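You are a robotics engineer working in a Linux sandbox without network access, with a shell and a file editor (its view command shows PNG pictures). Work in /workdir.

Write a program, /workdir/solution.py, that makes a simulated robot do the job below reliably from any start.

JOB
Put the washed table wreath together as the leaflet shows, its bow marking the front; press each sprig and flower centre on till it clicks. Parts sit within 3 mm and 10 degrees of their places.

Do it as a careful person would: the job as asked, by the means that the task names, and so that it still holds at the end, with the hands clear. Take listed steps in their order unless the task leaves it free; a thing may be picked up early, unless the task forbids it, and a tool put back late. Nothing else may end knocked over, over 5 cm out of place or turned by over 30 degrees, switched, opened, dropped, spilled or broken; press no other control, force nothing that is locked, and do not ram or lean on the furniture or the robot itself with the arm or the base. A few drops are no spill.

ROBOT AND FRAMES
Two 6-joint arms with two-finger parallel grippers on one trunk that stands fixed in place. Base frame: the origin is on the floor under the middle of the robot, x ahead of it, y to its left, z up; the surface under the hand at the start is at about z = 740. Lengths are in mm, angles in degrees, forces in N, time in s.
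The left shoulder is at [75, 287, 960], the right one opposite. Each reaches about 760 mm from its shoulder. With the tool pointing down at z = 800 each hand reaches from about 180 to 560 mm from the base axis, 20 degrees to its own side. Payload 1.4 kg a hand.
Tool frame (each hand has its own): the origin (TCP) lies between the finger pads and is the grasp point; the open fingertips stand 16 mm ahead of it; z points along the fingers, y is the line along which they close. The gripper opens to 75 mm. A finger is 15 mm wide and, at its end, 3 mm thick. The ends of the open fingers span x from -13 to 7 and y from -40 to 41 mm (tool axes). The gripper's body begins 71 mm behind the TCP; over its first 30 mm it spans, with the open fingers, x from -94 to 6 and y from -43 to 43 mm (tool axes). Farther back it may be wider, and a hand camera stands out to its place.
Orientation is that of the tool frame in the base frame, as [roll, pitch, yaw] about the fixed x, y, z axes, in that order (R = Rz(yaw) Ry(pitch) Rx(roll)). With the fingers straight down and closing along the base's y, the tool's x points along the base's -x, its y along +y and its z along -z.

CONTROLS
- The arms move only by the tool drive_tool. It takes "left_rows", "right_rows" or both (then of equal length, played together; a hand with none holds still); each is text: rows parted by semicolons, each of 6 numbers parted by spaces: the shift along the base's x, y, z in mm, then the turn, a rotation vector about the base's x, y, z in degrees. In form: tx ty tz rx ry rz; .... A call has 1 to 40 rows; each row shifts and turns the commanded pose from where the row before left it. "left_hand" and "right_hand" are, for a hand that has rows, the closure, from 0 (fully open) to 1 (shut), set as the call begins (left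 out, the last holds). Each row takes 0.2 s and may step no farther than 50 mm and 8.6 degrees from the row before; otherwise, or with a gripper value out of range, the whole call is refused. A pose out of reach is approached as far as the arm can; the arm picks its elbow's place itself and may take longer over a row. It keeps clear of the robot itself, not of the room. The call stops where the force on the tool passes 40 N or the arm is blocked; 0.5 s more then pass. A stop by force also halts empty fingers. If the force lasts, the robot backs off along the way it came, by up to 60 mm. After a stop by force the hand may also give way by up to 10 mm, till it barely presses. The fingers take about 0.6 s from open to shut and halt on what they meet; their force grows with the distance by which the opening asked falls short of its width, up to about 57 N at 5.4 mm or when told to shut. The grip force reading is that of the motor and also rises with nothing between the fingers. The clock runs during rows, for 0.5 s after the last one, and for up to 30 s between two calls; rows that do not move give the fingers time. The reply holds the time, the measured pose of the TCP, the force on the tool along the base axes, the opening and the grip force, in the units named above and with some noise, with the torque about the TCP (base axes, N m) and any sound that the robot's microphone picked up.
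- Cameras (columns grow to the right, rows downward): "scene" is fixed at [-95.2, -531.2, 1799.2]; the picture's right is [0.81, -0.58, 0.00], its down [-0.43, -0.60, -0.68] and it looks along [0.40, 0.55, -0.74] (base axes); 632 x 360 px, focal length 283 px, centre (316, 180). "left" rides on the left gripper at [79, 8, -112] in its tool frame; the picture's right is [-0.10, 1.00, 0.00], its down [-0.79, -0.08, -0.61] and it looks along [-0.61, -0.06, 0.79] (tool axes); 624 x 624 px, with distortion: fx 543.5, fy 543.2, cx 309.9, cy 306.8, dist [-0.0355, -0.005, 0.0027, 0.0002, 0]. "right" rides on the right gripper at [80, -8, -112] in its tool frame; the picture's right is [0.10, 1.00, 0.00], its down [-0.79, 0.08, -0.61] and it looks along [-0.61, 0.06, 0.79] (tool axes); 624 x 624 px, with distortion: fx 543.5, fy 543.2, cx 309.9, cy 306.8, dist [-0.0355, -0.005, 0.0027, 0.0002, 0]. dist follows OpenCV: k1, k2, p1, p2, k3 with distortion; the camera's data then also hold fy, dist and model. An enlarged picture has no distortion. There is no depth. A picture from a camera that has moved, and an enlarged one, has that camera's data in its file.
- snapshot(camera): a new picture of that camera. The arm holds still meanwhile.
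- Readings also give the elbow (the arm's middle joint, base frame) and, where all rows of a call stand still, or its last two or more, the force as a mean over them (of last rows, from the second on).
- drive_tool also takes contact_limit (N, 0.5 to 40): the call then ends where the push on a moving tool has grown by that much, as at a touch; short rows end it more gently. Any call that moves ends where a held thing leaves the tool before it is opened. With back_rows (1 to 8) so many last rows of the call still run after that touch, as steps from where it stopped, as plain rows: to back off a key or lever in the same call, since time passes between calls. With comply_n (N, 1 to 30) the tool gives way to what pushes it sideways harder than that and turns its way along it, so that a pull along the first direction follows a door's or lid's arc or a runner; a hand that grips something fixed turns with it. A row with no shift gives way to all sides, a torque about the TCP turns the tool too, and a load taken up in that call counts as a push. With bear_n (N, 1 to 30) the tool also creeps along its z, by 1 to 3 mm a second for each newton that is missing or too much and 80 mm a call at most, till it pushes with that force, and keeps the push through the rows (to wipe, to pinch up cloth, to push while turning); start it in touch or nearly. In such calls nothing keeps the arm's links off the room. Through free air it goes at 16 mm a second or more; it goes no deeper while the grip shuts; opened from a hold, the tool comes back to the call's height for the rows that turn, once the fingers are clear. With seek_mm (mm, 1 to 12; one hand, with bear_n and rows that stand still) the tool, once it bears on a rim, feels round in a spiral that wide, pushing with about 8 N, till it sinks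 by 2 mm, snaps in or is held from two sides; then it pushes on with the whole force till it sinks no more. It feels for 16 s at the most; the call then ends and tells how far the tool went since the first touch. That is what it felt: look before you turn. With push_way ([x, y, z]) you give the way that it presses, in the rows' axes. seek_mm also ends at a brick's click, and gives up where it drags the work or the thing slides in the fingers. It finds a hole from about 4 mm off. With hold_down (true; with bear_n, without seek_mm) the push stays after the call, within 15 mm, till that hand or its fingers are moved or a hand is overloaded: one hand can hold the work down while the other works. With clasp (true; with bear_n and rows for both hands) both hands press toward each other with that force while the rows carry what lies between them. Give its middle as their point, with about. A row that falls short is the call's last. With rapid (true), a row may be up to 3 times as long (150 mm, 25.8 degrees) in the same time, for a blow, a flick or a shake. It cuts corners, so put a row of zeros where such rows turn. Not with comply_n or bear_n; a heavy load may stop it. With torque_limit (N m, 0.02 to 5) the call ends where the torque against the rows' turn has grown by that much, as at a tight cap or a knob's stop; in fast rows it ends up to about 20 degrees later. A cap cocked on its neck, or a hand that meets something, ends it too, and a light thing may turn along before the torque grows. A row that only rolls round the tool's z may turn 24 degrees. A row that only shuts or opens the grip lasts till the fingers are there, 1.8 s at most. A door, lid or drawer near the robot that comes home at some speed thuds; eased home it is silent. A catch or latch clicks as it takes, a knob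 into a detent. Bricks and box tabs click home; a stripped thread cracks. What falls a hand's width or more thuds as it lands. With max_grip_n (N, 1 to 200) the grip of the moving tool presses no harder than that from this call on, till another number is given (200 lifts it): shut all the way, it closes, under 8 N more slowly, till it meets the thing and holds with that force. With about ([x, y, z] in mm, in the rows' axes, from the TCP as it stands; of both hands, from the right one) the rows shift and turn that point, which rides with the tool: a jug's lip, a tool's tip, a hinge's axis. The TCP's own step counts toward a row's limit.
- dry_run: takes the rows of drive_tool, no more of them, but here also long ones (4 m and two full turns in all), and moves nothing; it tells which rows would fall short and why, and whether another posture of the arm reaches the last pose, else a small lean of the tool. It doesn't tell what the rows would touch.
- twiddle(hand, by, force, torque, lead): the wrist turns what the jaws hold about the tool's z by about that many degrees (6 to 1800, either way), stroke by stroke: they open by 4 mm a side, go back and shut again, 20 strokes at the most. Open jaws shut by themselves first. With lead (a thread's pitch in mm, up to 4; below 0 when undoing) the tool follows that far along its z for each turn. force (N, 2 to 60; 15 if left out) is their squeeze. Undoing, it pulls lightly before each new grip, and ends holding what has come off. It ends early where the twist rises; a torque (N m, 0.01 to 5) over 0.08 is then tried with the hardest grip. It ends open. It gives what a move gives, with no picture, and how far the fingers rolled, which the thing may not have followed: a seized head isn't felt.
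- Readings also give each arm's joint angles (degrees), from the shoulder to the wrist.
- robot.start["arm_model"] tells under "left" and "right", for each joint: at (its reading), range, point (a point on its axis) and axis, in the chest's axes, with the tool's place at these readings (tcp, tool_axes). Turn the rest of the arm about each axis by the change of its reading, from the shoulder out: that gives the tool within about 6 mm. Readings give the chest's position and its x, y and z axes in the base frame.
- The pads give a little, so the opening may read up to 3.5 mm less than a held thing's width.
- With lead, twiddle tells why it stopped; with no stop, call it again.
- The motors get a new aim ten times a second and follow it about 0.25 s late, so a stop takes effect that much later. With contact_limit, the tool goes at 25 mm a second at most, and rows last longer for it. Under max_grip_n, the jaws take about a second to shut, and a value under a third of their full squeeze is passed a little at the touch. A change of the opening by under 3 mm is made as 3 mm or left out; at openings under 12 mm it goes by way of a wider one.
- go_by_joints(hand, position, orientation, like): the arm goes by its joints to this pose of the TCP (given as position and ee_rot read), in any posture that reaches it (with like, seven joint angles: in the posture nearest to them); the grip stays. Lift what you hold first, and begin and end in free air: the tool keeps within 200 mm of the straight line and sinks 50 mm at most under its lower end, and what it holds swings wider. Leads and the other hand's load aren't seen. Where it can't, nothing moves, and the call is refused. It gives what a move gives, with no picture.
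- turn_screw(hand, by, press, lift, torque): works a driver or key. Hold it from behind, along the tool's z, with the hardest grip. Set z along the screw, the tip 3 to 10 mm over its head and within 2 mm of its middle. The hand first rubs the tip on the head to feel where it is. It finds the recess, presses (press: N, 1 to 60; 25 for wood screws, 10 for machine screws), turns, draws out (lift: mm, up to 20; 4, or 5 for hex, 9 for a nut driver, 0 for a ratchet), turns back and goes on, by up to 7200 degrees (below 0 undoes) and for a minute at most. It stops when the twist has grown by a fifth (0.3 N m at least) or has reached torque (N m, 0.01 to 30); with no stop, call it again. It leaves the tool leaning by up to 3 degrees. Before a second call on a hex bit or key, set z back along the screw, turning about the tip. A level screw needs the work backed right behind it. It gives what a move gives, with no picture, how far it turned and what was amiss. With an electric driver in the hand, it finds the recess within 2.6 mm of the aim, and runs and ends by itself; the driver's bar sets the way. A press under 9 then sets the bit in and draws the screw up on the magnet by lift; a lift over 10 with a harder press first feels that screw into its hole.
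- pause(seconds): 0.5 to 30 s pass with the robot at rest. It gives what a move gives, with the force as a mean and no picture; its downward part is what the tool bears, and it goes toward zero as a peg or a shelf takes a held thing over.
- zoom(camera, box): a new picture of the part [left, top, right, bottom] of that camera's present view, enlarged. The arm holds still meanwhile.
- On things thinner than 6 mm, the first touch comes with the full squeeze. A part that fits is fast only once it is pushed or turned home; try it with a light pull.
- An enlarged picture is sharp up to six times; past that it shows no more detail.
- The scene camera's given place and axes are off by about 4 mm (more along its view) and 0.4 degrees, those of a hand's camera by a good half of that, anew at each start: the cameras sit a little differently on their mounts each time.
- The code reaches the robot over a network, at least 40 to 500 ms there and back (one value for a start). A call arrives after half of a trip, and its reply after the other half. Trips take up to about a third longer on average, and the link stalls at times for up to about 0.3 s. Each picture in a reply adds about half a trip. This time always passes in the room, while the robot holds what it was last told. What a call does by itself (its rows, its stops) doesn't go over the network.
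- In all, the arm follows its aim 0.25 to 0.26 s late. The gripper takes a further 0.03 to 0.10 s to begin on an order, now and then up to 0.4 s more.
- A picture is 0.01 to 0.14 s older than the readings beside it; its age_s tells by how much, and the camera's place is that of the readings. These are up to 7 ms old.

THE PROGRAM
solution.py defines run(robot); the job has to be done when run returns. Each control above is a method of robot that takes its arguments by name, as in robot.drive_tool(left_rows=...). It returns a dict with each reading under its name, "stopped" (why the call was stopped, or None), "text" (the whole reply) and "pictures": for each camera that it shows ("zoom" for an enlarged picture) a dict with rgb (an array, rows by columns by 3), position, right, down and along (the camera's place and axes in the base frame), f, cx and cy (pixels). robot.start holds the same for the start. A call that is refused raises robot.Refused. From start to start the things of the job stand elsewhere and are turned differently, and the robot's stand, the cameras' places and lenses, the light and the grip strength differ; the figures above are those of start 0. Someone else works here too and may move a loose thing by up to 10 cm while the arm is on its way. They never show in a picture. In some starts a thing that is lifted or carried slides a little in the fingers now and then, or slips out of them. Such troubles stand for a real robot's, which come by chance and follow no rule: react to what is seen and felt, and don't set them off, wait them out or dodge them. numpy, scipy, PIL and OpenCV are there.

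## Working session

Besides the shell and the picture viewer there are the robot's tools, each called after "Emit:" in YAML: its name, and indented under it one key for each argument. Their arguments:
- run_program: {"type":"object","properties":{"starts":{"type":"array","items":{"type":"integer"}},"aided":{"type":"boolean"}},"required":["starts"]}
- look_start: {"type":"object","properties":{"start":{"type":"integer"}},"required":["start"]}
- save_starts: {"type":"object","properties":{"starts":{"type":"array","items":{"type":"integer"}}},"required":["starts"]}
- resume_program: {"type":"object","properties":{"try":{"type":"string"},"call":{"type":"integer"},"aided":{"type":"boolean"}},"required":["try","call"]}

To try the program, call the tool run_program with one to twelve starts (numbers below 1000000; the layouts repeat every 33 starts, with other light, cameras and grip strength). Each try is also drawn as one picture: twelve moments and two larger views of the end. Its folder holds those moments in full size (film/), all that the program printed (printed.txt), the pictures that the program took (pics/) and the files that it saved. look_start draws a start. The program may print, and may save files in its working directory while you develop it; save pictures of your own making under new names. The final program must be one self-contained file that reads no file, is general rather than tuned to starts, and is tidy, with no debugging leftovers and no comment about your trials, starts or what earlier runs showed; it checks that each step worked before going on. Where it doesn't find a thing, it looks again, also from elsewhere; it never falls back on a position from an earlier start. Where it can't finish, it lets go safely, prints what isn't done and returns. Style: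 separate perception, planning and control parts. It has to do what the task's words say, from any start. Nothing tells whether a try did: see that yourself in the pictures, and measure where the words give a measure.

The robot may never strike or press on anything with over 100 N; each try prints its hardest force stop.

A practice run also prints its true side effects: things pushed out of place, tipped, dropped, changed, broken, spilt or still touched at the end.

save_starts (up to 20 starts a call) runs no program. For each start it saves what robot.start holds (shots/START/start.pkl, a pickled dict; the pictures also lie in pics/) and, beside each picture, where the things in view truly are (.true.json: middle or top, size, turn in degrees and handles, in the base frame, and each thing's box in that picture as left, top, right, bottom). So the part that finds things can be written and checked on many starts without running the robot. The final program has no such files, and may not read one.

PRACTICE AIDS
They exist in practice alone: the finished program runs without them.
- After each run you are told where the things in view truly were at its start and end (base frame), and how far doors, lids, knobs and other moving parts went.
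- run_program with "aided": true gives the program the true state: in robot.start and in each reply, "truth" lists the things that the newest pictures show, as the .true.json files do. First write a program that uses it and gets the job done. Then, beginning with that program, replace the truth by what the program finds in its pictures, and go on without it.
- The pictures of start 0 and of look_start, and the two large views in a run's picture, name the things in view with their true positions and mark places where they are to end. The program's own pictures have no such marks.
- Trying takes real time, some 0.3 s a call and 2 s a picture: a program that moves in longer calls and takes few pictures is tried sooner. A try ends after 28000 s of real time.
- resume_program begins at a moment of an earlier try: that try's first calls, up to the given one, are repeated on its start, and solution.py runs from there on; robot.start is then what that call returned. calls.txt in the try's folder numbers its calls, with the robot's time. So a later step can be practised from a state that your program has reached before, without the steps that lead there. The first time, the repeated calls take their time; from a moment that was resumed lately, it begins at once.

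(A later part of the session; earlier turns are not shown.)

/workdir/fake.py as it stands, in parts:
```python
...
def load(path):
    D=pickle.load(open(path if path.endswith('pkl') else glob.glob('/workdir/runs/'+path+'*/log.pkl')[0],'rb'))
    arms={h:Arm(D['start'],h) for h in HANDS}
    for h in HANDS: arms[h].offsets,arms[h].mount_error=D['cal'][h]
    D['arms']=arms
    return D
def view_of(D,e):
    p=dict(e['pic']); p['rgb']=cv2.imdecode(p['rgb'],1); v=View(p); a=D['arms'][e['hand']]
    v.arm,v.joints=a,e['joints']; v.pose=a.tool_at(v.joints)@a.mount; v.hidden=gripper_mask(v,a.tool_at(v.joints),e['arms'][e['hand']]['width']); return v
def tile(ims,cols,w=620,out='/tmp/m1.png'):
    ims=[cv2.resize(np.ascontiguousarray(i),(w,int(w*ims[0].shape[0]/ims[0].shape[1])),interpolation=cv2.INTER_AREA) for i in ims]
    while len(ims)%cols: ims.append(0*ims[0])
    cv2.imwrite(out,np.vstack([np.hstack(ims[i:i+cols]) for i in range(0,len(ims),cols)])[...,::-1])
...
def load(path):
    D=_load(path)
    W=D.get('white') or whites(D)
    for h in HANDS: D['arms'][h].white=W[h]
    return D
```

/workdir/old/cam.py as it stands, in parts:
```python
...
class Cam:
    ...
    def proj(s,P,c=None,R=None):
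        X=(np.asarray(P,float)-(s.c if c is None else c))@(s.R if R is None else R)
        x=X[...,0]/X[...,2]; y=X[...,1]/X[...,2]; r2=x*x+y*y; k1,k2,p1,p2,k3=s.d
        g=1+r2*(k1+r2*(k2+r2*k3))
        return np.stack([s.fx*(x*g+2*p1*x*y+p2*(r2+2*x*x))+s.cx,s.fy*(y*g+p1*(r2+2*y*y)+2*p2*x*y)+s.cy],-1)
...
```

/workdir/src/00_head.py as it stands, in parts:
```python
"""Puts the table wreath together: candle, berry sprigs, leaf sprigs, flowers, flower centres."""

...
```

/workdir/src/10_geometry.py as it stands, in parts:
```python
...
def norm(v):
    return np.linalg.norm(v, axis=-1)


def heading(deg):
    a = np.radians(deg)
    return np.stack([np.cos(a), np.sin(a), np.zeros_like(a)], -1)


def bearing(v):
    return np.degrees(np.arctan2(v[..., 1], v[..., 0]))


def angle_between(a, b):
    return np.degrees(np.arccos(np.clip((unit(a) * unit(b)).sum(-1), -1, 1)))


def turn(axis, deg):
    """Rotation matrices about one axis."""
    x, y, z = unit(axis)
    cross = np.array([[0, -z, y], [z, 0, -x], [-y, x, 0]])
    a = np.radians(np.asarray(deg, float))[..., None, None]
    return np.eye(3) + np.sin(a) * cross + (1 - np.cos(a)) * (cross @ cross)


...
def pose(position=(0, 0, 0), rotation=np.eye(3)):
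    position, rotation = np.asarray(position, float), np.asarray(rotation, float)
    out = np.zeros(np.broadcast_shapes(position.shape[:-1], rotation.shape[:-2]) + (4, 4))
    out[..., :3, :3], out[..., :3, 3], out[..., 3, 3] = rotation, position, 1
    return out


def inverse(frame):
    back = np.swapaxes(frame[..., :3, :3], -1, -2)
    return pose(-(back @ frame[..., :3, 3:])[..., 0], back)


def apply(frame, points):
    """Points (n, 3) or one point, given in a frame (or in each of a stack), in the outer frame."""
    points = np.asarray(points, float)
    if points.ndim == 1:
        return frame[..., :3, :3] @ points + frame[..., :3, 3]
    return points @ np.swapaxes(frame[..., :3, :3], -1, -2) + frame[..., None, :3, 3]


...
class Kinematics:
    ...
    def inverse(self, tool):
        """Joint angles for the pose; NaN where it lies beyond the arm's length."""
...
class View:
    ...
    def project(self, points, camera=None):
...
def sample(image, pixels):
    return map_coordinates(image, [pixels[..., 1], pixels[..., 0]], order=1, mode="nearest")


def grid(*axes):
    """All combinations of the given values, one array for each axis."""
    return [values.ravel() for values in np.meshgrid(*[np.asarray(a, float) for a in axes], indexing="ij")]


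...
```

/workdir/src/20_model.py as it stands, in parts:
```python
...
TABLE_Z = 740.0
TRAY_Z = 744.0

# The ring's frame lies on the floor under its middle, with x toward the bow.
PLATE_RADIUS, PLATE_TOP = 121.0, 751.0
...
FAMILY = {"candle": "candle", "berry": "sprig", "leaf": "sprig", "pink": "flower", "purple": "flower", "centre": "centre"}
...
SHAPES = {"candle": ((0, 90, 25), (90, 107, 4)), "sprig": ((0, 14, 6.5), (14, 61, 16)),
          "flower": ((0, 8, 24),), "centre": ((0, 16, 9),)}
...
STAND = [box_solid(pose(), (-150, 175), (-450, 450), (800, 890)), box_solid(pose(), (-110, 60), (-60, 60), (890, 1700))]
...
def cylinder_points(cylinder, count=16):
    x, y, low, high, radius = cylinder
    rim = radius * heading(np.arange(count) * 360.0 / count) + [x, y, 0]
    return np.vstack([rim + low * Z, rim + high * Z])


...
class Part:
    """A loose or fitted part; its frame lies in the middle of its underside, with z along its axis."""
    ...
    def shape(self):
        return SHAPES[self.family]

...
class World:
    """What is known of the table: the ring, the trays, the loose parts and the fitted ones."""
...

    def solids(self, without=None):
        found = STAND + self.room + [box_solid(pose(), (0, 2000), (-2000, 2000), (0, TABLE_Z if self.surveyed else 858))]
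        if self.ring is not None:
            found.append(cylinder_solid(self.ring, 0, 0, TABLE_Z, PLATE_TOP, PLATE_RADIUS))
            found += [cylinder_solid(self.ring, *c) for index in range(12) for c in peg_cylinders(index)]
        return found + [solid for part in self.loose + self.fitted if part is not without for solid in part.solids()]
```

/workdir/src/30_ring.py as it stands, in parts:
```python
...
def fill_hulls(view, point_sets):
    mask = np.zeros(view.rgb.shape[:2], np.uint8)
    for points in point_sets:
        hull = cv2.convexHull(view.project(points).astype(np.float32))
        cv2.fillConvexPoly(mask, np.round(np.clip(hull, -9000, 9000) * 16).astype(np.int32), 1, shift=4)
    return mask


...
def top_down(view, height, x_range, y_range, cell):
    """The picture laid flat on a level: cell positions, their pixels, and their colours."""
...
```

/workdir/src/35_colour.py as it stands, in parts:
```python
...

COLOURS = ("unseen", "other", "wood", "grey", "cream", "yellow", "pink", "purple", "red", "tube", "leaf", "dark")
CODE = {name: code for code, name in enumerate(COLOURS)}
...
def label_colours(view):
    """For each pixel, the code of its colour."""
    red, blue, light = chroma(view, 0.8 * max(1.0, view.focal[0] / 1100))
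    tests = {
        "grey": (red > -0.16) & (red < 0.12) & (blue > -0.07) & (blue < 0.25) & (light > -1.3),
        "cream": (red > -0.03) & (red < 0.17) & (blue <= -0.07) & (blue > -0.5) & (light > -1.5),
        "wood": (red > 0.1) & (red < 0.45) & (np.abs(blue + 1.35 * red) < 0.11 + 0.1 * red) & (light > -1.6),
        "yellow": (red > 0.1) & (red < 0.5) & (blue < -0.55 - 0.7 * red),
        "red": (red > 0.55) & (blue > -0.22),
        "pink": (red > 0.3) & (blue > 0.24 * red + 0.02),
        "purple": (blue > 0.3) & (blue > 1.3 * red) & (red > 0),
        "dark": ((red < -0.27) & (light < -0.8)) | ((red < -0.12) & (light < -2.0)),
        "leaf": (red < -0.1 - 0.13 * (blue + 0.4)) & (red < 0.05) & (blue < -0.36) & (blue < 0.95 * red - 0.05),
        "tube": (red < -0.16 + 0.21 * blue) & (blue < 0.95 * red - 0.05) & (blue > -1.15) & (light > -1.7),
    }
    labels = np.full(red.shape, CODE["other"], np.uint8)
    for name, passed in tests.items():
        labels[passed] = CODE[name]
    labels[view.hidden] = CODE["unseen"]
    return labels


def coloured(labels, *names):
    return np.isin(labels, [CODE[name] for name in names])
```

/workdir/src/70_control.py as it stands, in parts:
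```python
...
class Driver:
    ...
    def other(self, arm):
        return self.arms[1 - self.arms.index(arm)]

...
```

View /tmp/m1.png

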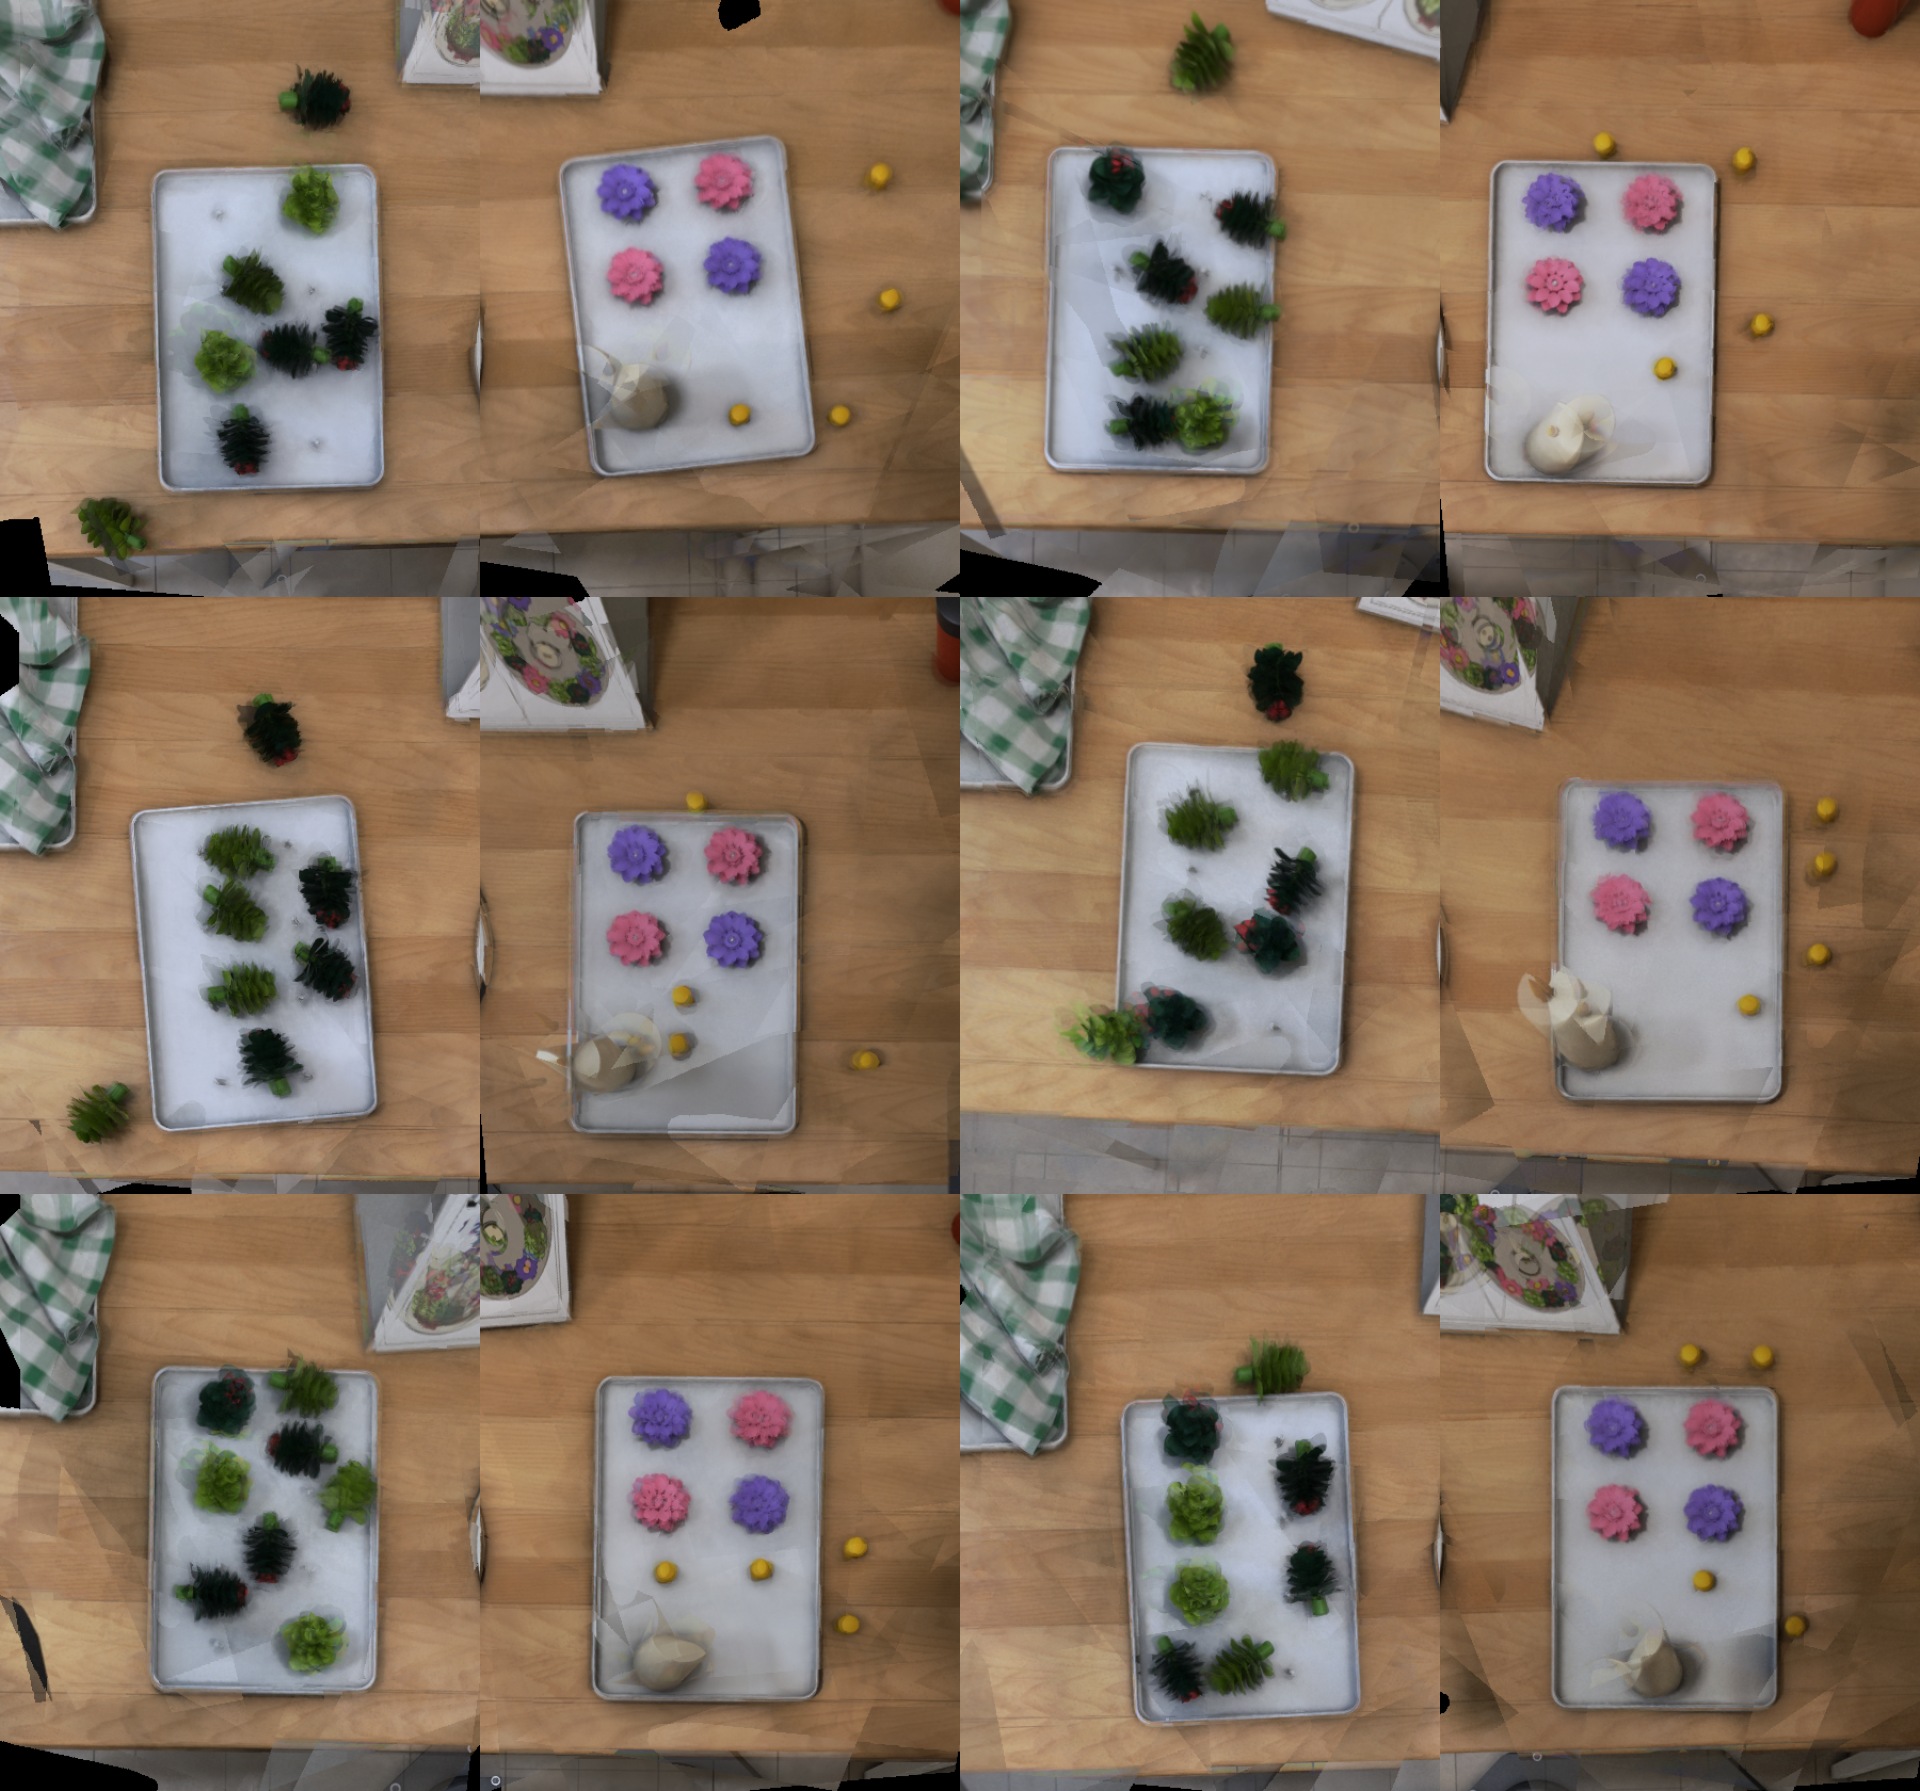

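```bash
cd /workdir && python3 - <<'E'
import re
p='src/35_colour.py'; s=open(p).read()
s=s[:s.index('def coloured')]
s=s.replace('"cream", "yellow"','"cream", "amber", "yellow"')
s=s.replace('''        "wood": (red''','''        "amber": (red > 0.1) & (red < 0.5) & (blue < -0.42),
        "wood": (red''')
s+='''class Evidence:
    """The colours in a few pictures, to be asked about points in space."""

    def __init__(self, views, blur=1.2):
        self.views, self.blur = views, blur
        self.labels = [label_colours(view) for view in views]
        self.masks = {}

    def mask(self, index, names):
        if (index, names) not in self.masks:
            found = np.isin(self.labels[index], [CODE[name] for name in names]).astype(np.float32)
            self.masks[index, names] = cv2.GaussianBlur(found, (0, 0), self.blur * self.views[index].focal[0] / 300)
        return self.masks[index, names]

    def count(self, points, names):
        """For points (rows, columns, 3): in how many pictures they have these colours, and in how many they show."""
        hits, seen = np.zeros((2,) + points.shape[:-1], np.float32)
        for index, view in enumerate(self.views):
            pixels = view.project(points).astype(np.float32)
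            hits += cv2.remap(self.mask(index, names), pixels, None, cv2.INTER_LINEAR)
            seen += cv2.remap(self.mask(index, COLOURS[1:]), pixels, None, cv2.INTER_LINEAR)
        return hits, seen

    def share(self, points, names):
        hits, seen = self.count(points, names)
        return hits / (seen + 0.15)

    def hide(self, point_sets):
        """Count what lies within the hulls of these points as unseen from now on."""
        for view, labels in zip(self.views, self.labels):
            labels[fill_hulls(view, point_sets) > 0] = CODE["unseen"]
        self.masks = {}
'''
open(p,'w').write(s)
E
cat > src/40_parts.py <<'E'


# ======================================================================================
# PERCEPTION: the loose parts, the trays, and what else stands on the table
# ======================================================================================

def hoops(*rings, count=8):
    """Points on circles, each given as (height, radius)."""
    return np.vstack([radius * heading((np.arange(count) + k / 2) * 360.0 / count) + height * Z for k, (height, radius) in enumerate(rings)])


FOLIAGE = hoops((19, 15), (24, 6), (28, 17), (37, 17), (40, 6), (46, 14), (54, 8))
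TUBE = hoops((2, 4.5), (8, 4.5), count=5)
PETALS = hoops((4, 12), (4, 18), (4, 22), count=12)
OWN_COLOURS = {"leaf": ("leaf", "tube"), "berry": ("dark", "red"), "pink": ("pink",), "purple": ("purple",),
               "centre": ("yellow",), "candle": ("amber", "yellow")}

# What each part looks like: points in its frame, their colours, and their weight.
LOOKS = {
    "leaf": [(FOLIAGE, OWN_COLOURS["leaf"], 0.8), (hoops((66, 8)), OWN_COLOURS["leaf"], -0.05)],
    "berry": [(FOLIAGE, OWN_COLOURS["berry"], 0.8), (hoops((56, 5)), ("red",), 0.2)],
    "pink": [(PETALS, ("pink",), 1.0), (hoops((4, 30), count=12), ("pink",), -0.4)],
    "purple": [(PETALS, ("purple",), 1.0), (hoops((4, 30), count=12), ("purple",), -0.4)],
    "centre": [(hoops((2, 7), (8, 8), (14, 7)), ("yellow",), 1.1), (hoops((8, 17), count=12), ("yellow",), -0.7)],
    "candle": [(hoops((96, 2), (101, 2), count=4), OWN_COLOURS["candle"], 0.7), (hoops((90, 17), (90, 22), count=10), ("cream", "grey"), 0.25),
               (hoops((90, 15), count=10), OWN_COLOURS["candle"], -0.8), (hoops((25, 18), (50, 18), (75, 18)), ("cream",), 0.3)],
}

# How each part can rest: the tilt of its axis, and the height of its middle over the floor.
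RESTS = {"sprig": ((0, 30.5), (90, 15.5)), "flower": ((0, 14.0), (0, 4.0)), "centre": ((0, 8.0),), "candle": ((0, 53.5),)}


def resting_frames(family, values):
    """Frames from rows of: the middle's x, y and z, the axis' bearing, and its tilt."""
    rotation = turn(Z, values[..., 3]) @ turn(Y, values[..., 4])
    return pose(values[..., :3] - rotation[..., 2] * SHAPES[family][-1][1] / 2, rotation)


def likeness(evidence, kind, frames):
    """How well a part in each of these frames would explain the pictures (up to about 1)."""
    total = 0.0
    for points, names, weight in LOOKS[kind] + [(TUBE, ("tube",), None)] * (FAMILY[kind] == "sprig"):
        hits, seen = evidence.count(apply(frames, points), names)
        share = hits.mean(1) / (seen.mean(1) + 0.12)
        total = total + (weight * share if weight else np.where(frames[:, 2, 2] > 0.7, 0.06, 0.35 * share))
    return total


def climb(score, start, spread, rounds=7, count=70):
    """The values near the start that score best, found by sampling ever more narrowly."""
    rng, best, spread = np.random.default_rng(0), np.array(start, float), np.array(spread, float)
    for _ in range(rounds):
        steps = rng.normal(size=(count // 2, len(best))) * spread
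        trials = best + np.vstack([steps, -steps, 0 * best])
        best = trials[np.argsort(score(trials))[-count // 9:]].mean(0)
        spread *= 0.72
    return best, float(score(best[None])[0])


def fit_part(evidence, kind, near, floor, reach=12.0):
    """The best way for such a part to rest near this spot, and its likeness."""
    family, found = FAMILY[kind], []
    for tilt, height in RESTS[family]:
        def score(values):
            strain = ((values[:, 2] - floor - height) / 3)**2 + ((values[:, 4] - tilt) / 5)**2
            return likeness(evidence, kind, resting_frames(family, values)) - 0.01 * strain
        steps = np.linspace(-reach, reach, 5)
        trials = np.stack(grid(near[0] + steps, near[1] + steps, [floor + height], np.arange(0, 360, 20) if tilt else [0], [tilt]), 1)
        values, worth = climb(score, trials[score(trials).argmax()], (4, 4, 2, 10 * bool(tilt), 3 * bool(tilt)))
        found.append((worth, Part(kind, resting_frames(family, values))))
    worth, part = max(found, key=lambda pair: pair[0])
    return part, worth


def visible_hull(part):
    """Point sets whose hulls cover what shows of the part."""
    pieces = ((0, 14, 7), (16, 61, 19)) if part.family == "sprig" else part.shape
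    return [apply(part.frame, cylinder_points((0, 0) + piece, 12)) for piece in pieces]


def find_parts(evidence, wanted, area, world):
    """The likeliest parts in the area (ranges of x and y), at most the wanted number of each kind."""
    cells = np.stack(np.meshgrid(np.arange(*area[0], 3.0), np.arange(*area[1], 3.0), [TRAY_Z], indexing="ij"), -1)[:, :, 0]
    found = []
    for kind, count in wanted.items():
        levels, size = {"sprig": ((14, 40), 9), "flower": ((10,), 11), "centre": ((6,), 4), "candle": ((97,), 2)}[FAMILY[kind]]
        heat = np.max([cv2.blur(evidence.share(cells + level * Z, OWN_COLOURS[kind]), (size, size)) for level in levels], 0)
        fits = []
        while heat.max() > 0.3 and len(fits) < count + 5:
            near = cells[np.unravel_index(heat.argmax(), heat.shape)]
            part, worth = fit_part(evidence, kind, near, world.floor(near), 2.0 * size if FAMILY[kind] == "sprig" else 6.0)
            heat[(norm((cells - near)[..., :2]) < 1.5 * size + 8) | (norm((cells - part.middle)[..., :2]) < 2 * size + 8)] = 0
            fits.append((worth, part))
        kept = []
        for worth, part in sorted(fits, key=lambda pair: -pair[0]):
            if worth > 0.5 and len(kept) < count and all(norm(part.middle - other.middle) > 1.7 * part.shape[-1][2] + 3 for other in kept + world.fitted):
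                kept.append(part)
        found += kept
        DBG.append((kind, sorted([round(w, 2) for w, _ in fits])[::-1]))
    return found
DBG = []
E
python3 - <<'E'
p='/workdir/src/20_model.py'; s=open(p).read()
s=s.replace('''    def solids(self, without=None):
        found = STAND''','''    def floor(self, point):
        """The height of what a part rests on at this spot."""
        inside = [(np.abs(apply(inverse(tray), point)[:2]) < TRAY_HALF).all() for tray in self.trays]
        return TRAY_Z if any(inside) else TABLE_Z

    def solids(self, without=None):
        found = STAND''')
s=s.replace("TRAY_Z = 744.0\n","TRAY_Z = 744.0\nTRAY_HALF = np.array([150.0, 105.0])\n")
open(p,'w').write(s)
E
cat > /tmp/ev.py <<'E'
exec(open('/workdir/fake.py').read())
NAME={'leaf':'leaf sprig','berry':'berry sprig','pink':'plastic flower','purple':'plastic flower','centre':'flower centre','candle':'battery candle'}
for s in [int(a) for a in sys.argv[1:]] or range(33,44):
    D=load(f'013_start{s}'); x,y=D['ring'][:2,3]; W=World(); W.floor=lambda p:742.
    T={}
    for e in D['views']:
        if e['who']=='survey':
            for t in e['truth']: T[(t['name'],tuple(np.round(np.array(t['centre'])/9)))]=t
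    for h,yr,want in (('left',(y+130,y+550),dict(berry=4,leaf=4)),('right',(y-570,y-130),dict(pink=2,purple=2,centre=4,candle=1))):
        t0=time.time(); DBG.clear()
        ev=Evidence([view_of(D,e) for e in D['views'] if e['who']=='survey' and e['hand']==h])
        ps=find_parts(ev,want,((x-200,x+310),yr),W)
        rows=[]
        for p in ps:
            t=min([t for t in T.values() if t['name']==NAME[p.kind]],key=lambda t:norm(t['centre']-p.middle))
            a=((bearing(p.axis)-t['yaw'])%180-90) if t['tilt']>45 else 0
            rows.append(np.r_[p.middle-t['centre'],a,angle_between(p.axis,Z)-t['tilt']])
        rows=np.array(rows); m=np.median(rows,0)
        print(s,h,len(ps),'t%.1f'%(time.time()-t0),'med',m,'worst',np.abs(rows-m).max(0),' '.join(k[:4]+str([float(v) for v in w]).replace(' ','').replace('0.','.') for k,w in DBG))
E
python3 /tmp/ev.py
```

```text
33 left 8 t1.4 med [-7.3 13.1 -1.8 -0.2 -0.4] worst [74.4 26.3 15.4 45.8 89.6] berr[.9,.9,.9,.86,.86,.82,.79,.79,.66] leaf[.86,.86,.83,.83,.81,.8,.8,.8,.8]
33 right 9 t0.8 med [ 9.3  8.7 -3.6  0.   0. ] worst [5.7 4.5 6.8 0.  0. ] pink[.91,.9,.87] purp[.92,.9,.88] cent[.86,.84,.84,.8,.8,.78] cand[.88,.34,.29,.29,.29,.29]
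34 left 8 t1.4 med [ 5.2 -5.2 -2.4 -1.6 -0.1] worst [ 2.8  6.   2.3 87.   1. ] berr[.9,.9,.9,.9,.9,.79,.79,.74,.73] leaf[.89,.82,.79,.79,.79,.79,.71,.71,.65]
34 right 9 t0.7 med [ -7.3 -10.1  -2.2   0.    0. ] worst [3.1 4.4 1.5 0.  0. ] pink[.91,.91] purp[.92,.91,.84] cent[.91,.86,.81,.81] cand[.82,.29,.24,.24,.09,.09]
35 left 8 t1.4 med [ 4.5 -6.  -1.8 -0.9  0.1] worst [ 4.3  4.5  2.2 88.6  2.6] berr[.93,.93,.88,.88,.88,.87,.87,.87,.61] leaf[.94,.94,.94,.93,.93,.9,.9,.9,.85]
35 right 9 t0.8 med [-3.5 -9.3 -7.9  0.   0. ] worst [3.7 2.2 5.  0.  0. ] pink[.91,.91,.85,.84] purp[.92,.91,.85,.84] cent[.75,.73,.72,.64,.64] cand[.8,.5,.47,.45,.43,.36]
36 left 8 t1.4 med [ 29.7 -19.2  -2.    0.    0.1] worst [ 6.1 10.7  2.3 85.6  2.9] berr[.95,.95,.95,.95,.94,.94,.94,.72,.68] leaf[.94,.94,.9,.9,.9,.9,.77,.77,.77]
36 right 9 t0.9 med [ -4.9 -28.1  -5.7   0.    0. ] worst [9.5 9.7 6.2 0.  0. ] pink[.86,.85,.82,.81] purp[.87,.83,.81,.8] cent[.8,.76,.76,.73,.72,.67] cand[.67,.45,.29,.21,.16,.16]
37 left 8 t1.4 med [-0.7 -3.7 -2.7 -0.4  0. ] worst [2.6 3.7 1.4 2.5 1.9] berr[.93,.93,.93,.93,.93,.88,.86,.85,.84] leaf[1.0,1.0,.9,.8,.8,.8,.79,.79,.79]
37 right 9 t0.7 med [-9.9 -9.  -2.2  0.   0. ] worst [1.8 2.5 1.7 0.  0. ] pink[.91,.91,.81] purp[.91,.9] cent[.9,.88,.79,.78] cand[.98,.24,.24,.24,.18,.18]
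38 left 8 t1.4 med [-6.6 16.3 -2.5  1.5 -0.7] worst [62.9 37.4 16.1 54.5 89.3] berr[.93,.93,.93,.93,.93,.92,.91,.9,.84] leaf[.94,.9,.89,.8,.8,.8,.8,.8,.8]
38 right 9 t0.7 med [12.2 13.4 -2.9  0.   0. ] worst [42.8 80.2  2.8  0.   0. ] pink[.9,.89] purp[.92,.9] cent[.91,.83,.83,.78] cand[.87,.55,.54,.44,.35,.33]
39 left 8 t1.4 med [-7.4  9.2 -2.1  0.   0.2] worst [ 5.2  3.1 14.1 89.9 88.1] berr[.97,.97,.97,.97,.87,.86,.84,.84,.59] leaf[.89,.81,.8,.79,.79,.79,.75,.75,.68]
39 right 8 t0.8 med [-5.   1.7 -7.9  0.   0. ] worst [2.3 2.1 9.  0.  0. ] pink[.89,.88,.87,.87] purp[.89,.87,.86] cent[.86,.84,.67,.63] cand[.43,.33,.2,.19,.12,.09]
40 left 8 t1.4 med [10.9  1.6 -2.2 -1.2 -0. ] worst [ 5.5 11.9 13.4 82.5 90.4] berr[.92,.92,.92,.92,.92,.92,.91,.86,.84] leaf[.96,.96,.92,.8,.8,.8,.8,.77,.77]
40 right 9 t0.8 med [ 1.9 -4.4 -4.   0.   0. ] worst [4.9 2.  6.  0.  0. ] pink[.88,.88,.82] purp[.89,.88,.86] cent[.85,.78,.77,.71] cand[.94,.38,.22,.2,.1,.1]
41 left 8 t1.4 med [-9.5  5.4 -1.4  0.   0. ] worst [4.  3.4 1.6 1.5 3.2] berr[.93,.93,.93,.92,.91,.91,.91,.8,.8] leaf[1.03,1.03,.99,.99,.8,.8,.8,.8,.8]
41 right 9 t0.9 med [-7.4  2.  -5.1  0.   0. ] worst [5.5 3.4 5.5 0.  0. ] pink[.9,.9,.87,.86] purp[.92,.89,.89,.86] cent[.86,.8,.76,.67] cand[.77,.43,.42,.42,.33,.27]
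42 left 8 t1.4 med [12.  -5.1 -3.1  0.   0.5] worst [ 4.1  1.7  3.2 88.1  2.4] berr[.9,.79,.79,.79,.78,.68,.68,.67,.67] leaf[.82,.79,.79,.79,.79,.79,.76,.72,.65]
42 right 9 t0.7 med [ 1.3 -9.7 -2.9  0.   0. ] worst [3.1 5.2 2.3 0.  0. ] pink[.91,.9] purp[.92,.91] cent[.88,.86,.82,.73] cand[.94,.26,.26,.22,.12,.12]
43 left 8 t1.4 med [ 4.9 -1.  -1.  -1.1  0.9] worst [ 2.5  4.7  2.1 89.9  1.1] berr[.92,.92,.92,.89,.89,.79,.59,.59,.59] leaf[.98,.98,.9,.86,.86,.8,.8,.8,.8]
43 right 9 t0.8 med [-3.7 -5.9 -3.3  0.   0. ] worst [7.4 3.7 7.5 0.  0. ] pink[.86,.83,.82] purp[.87,.85,.8,.79] cent[.8,.77,.77,.67] cand[.89,.66,.49,.48,.42,.34]
```

```bash
cd /workdir && cat >> fake.py <<'E'
def mosaic(views,level,xr,yr):
    import warnings; warnings.simplefilter('ignore'); st=[]
    for v in views:
        cells,px,flat=top_down(v,level,xr,yr,1.0)
        ok=v.inside(px)&(sample(v.hidden,px)==0); f=flat/v.arm.white*200; f[~ok]=np.nan; st.append(f)
    return np.clip(np.nan_to_num(np.nanmedian(st,0)),0,255).astype(np.uint8)
def draw_part(im,proj,p,col=(255,0,255)):
    if p.upright: cv2.polylines(im,[np.round(proj(apply(p.frame,cylinder_points((0,0,p.length/2,p.length/2,p.shape[-1][2] if p.family!='candle' else 25))[:16]))*16).astype(np.int32)],True,col,1,cv2.LINE_AA,4)
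    else:
        for pts in visible_hull(p): cv2.polylines(im,[np.round(cv2.convexHull(proj(pts).astype(np.float32))*16).astype(np.int32)],True,col,1,cv2.LINE_AA,4)
E
cat > /tmp/ev.py <<'E'
exec(open('/workdir/fake.py').read())
ims=[]
for s in [int(a) for a in sys.argv[1:]] or range(33,44):
    D=load(f'013_start{s}'); x,y=D['ring'][:2,3]; W=World(); W.floor=lambda p:742.
    for h,yr,want in (('left',(y+160,y+520),dict(berry=4,leaf=4)),):
        vs=[view_of(D,e) for e in D['views'] if e['who']=='survey' and e['hand']==h]
        ev=Evidence(vs); xr=(x-200,x+310)
        ps=find_parts(ev,want,(xr,yr),W)
        im=mosaic(vs,757.,xr,yr)
        for p in ps: draw_part(im,lambda q:(q[:,:2]-[xr[0],yr[0]])[:,::-1],p)
        ims.append(im[::-1,::-1])
tile(ims,4,480)
E
python3 /tmp/ev.py
```

```text
(no output)
```

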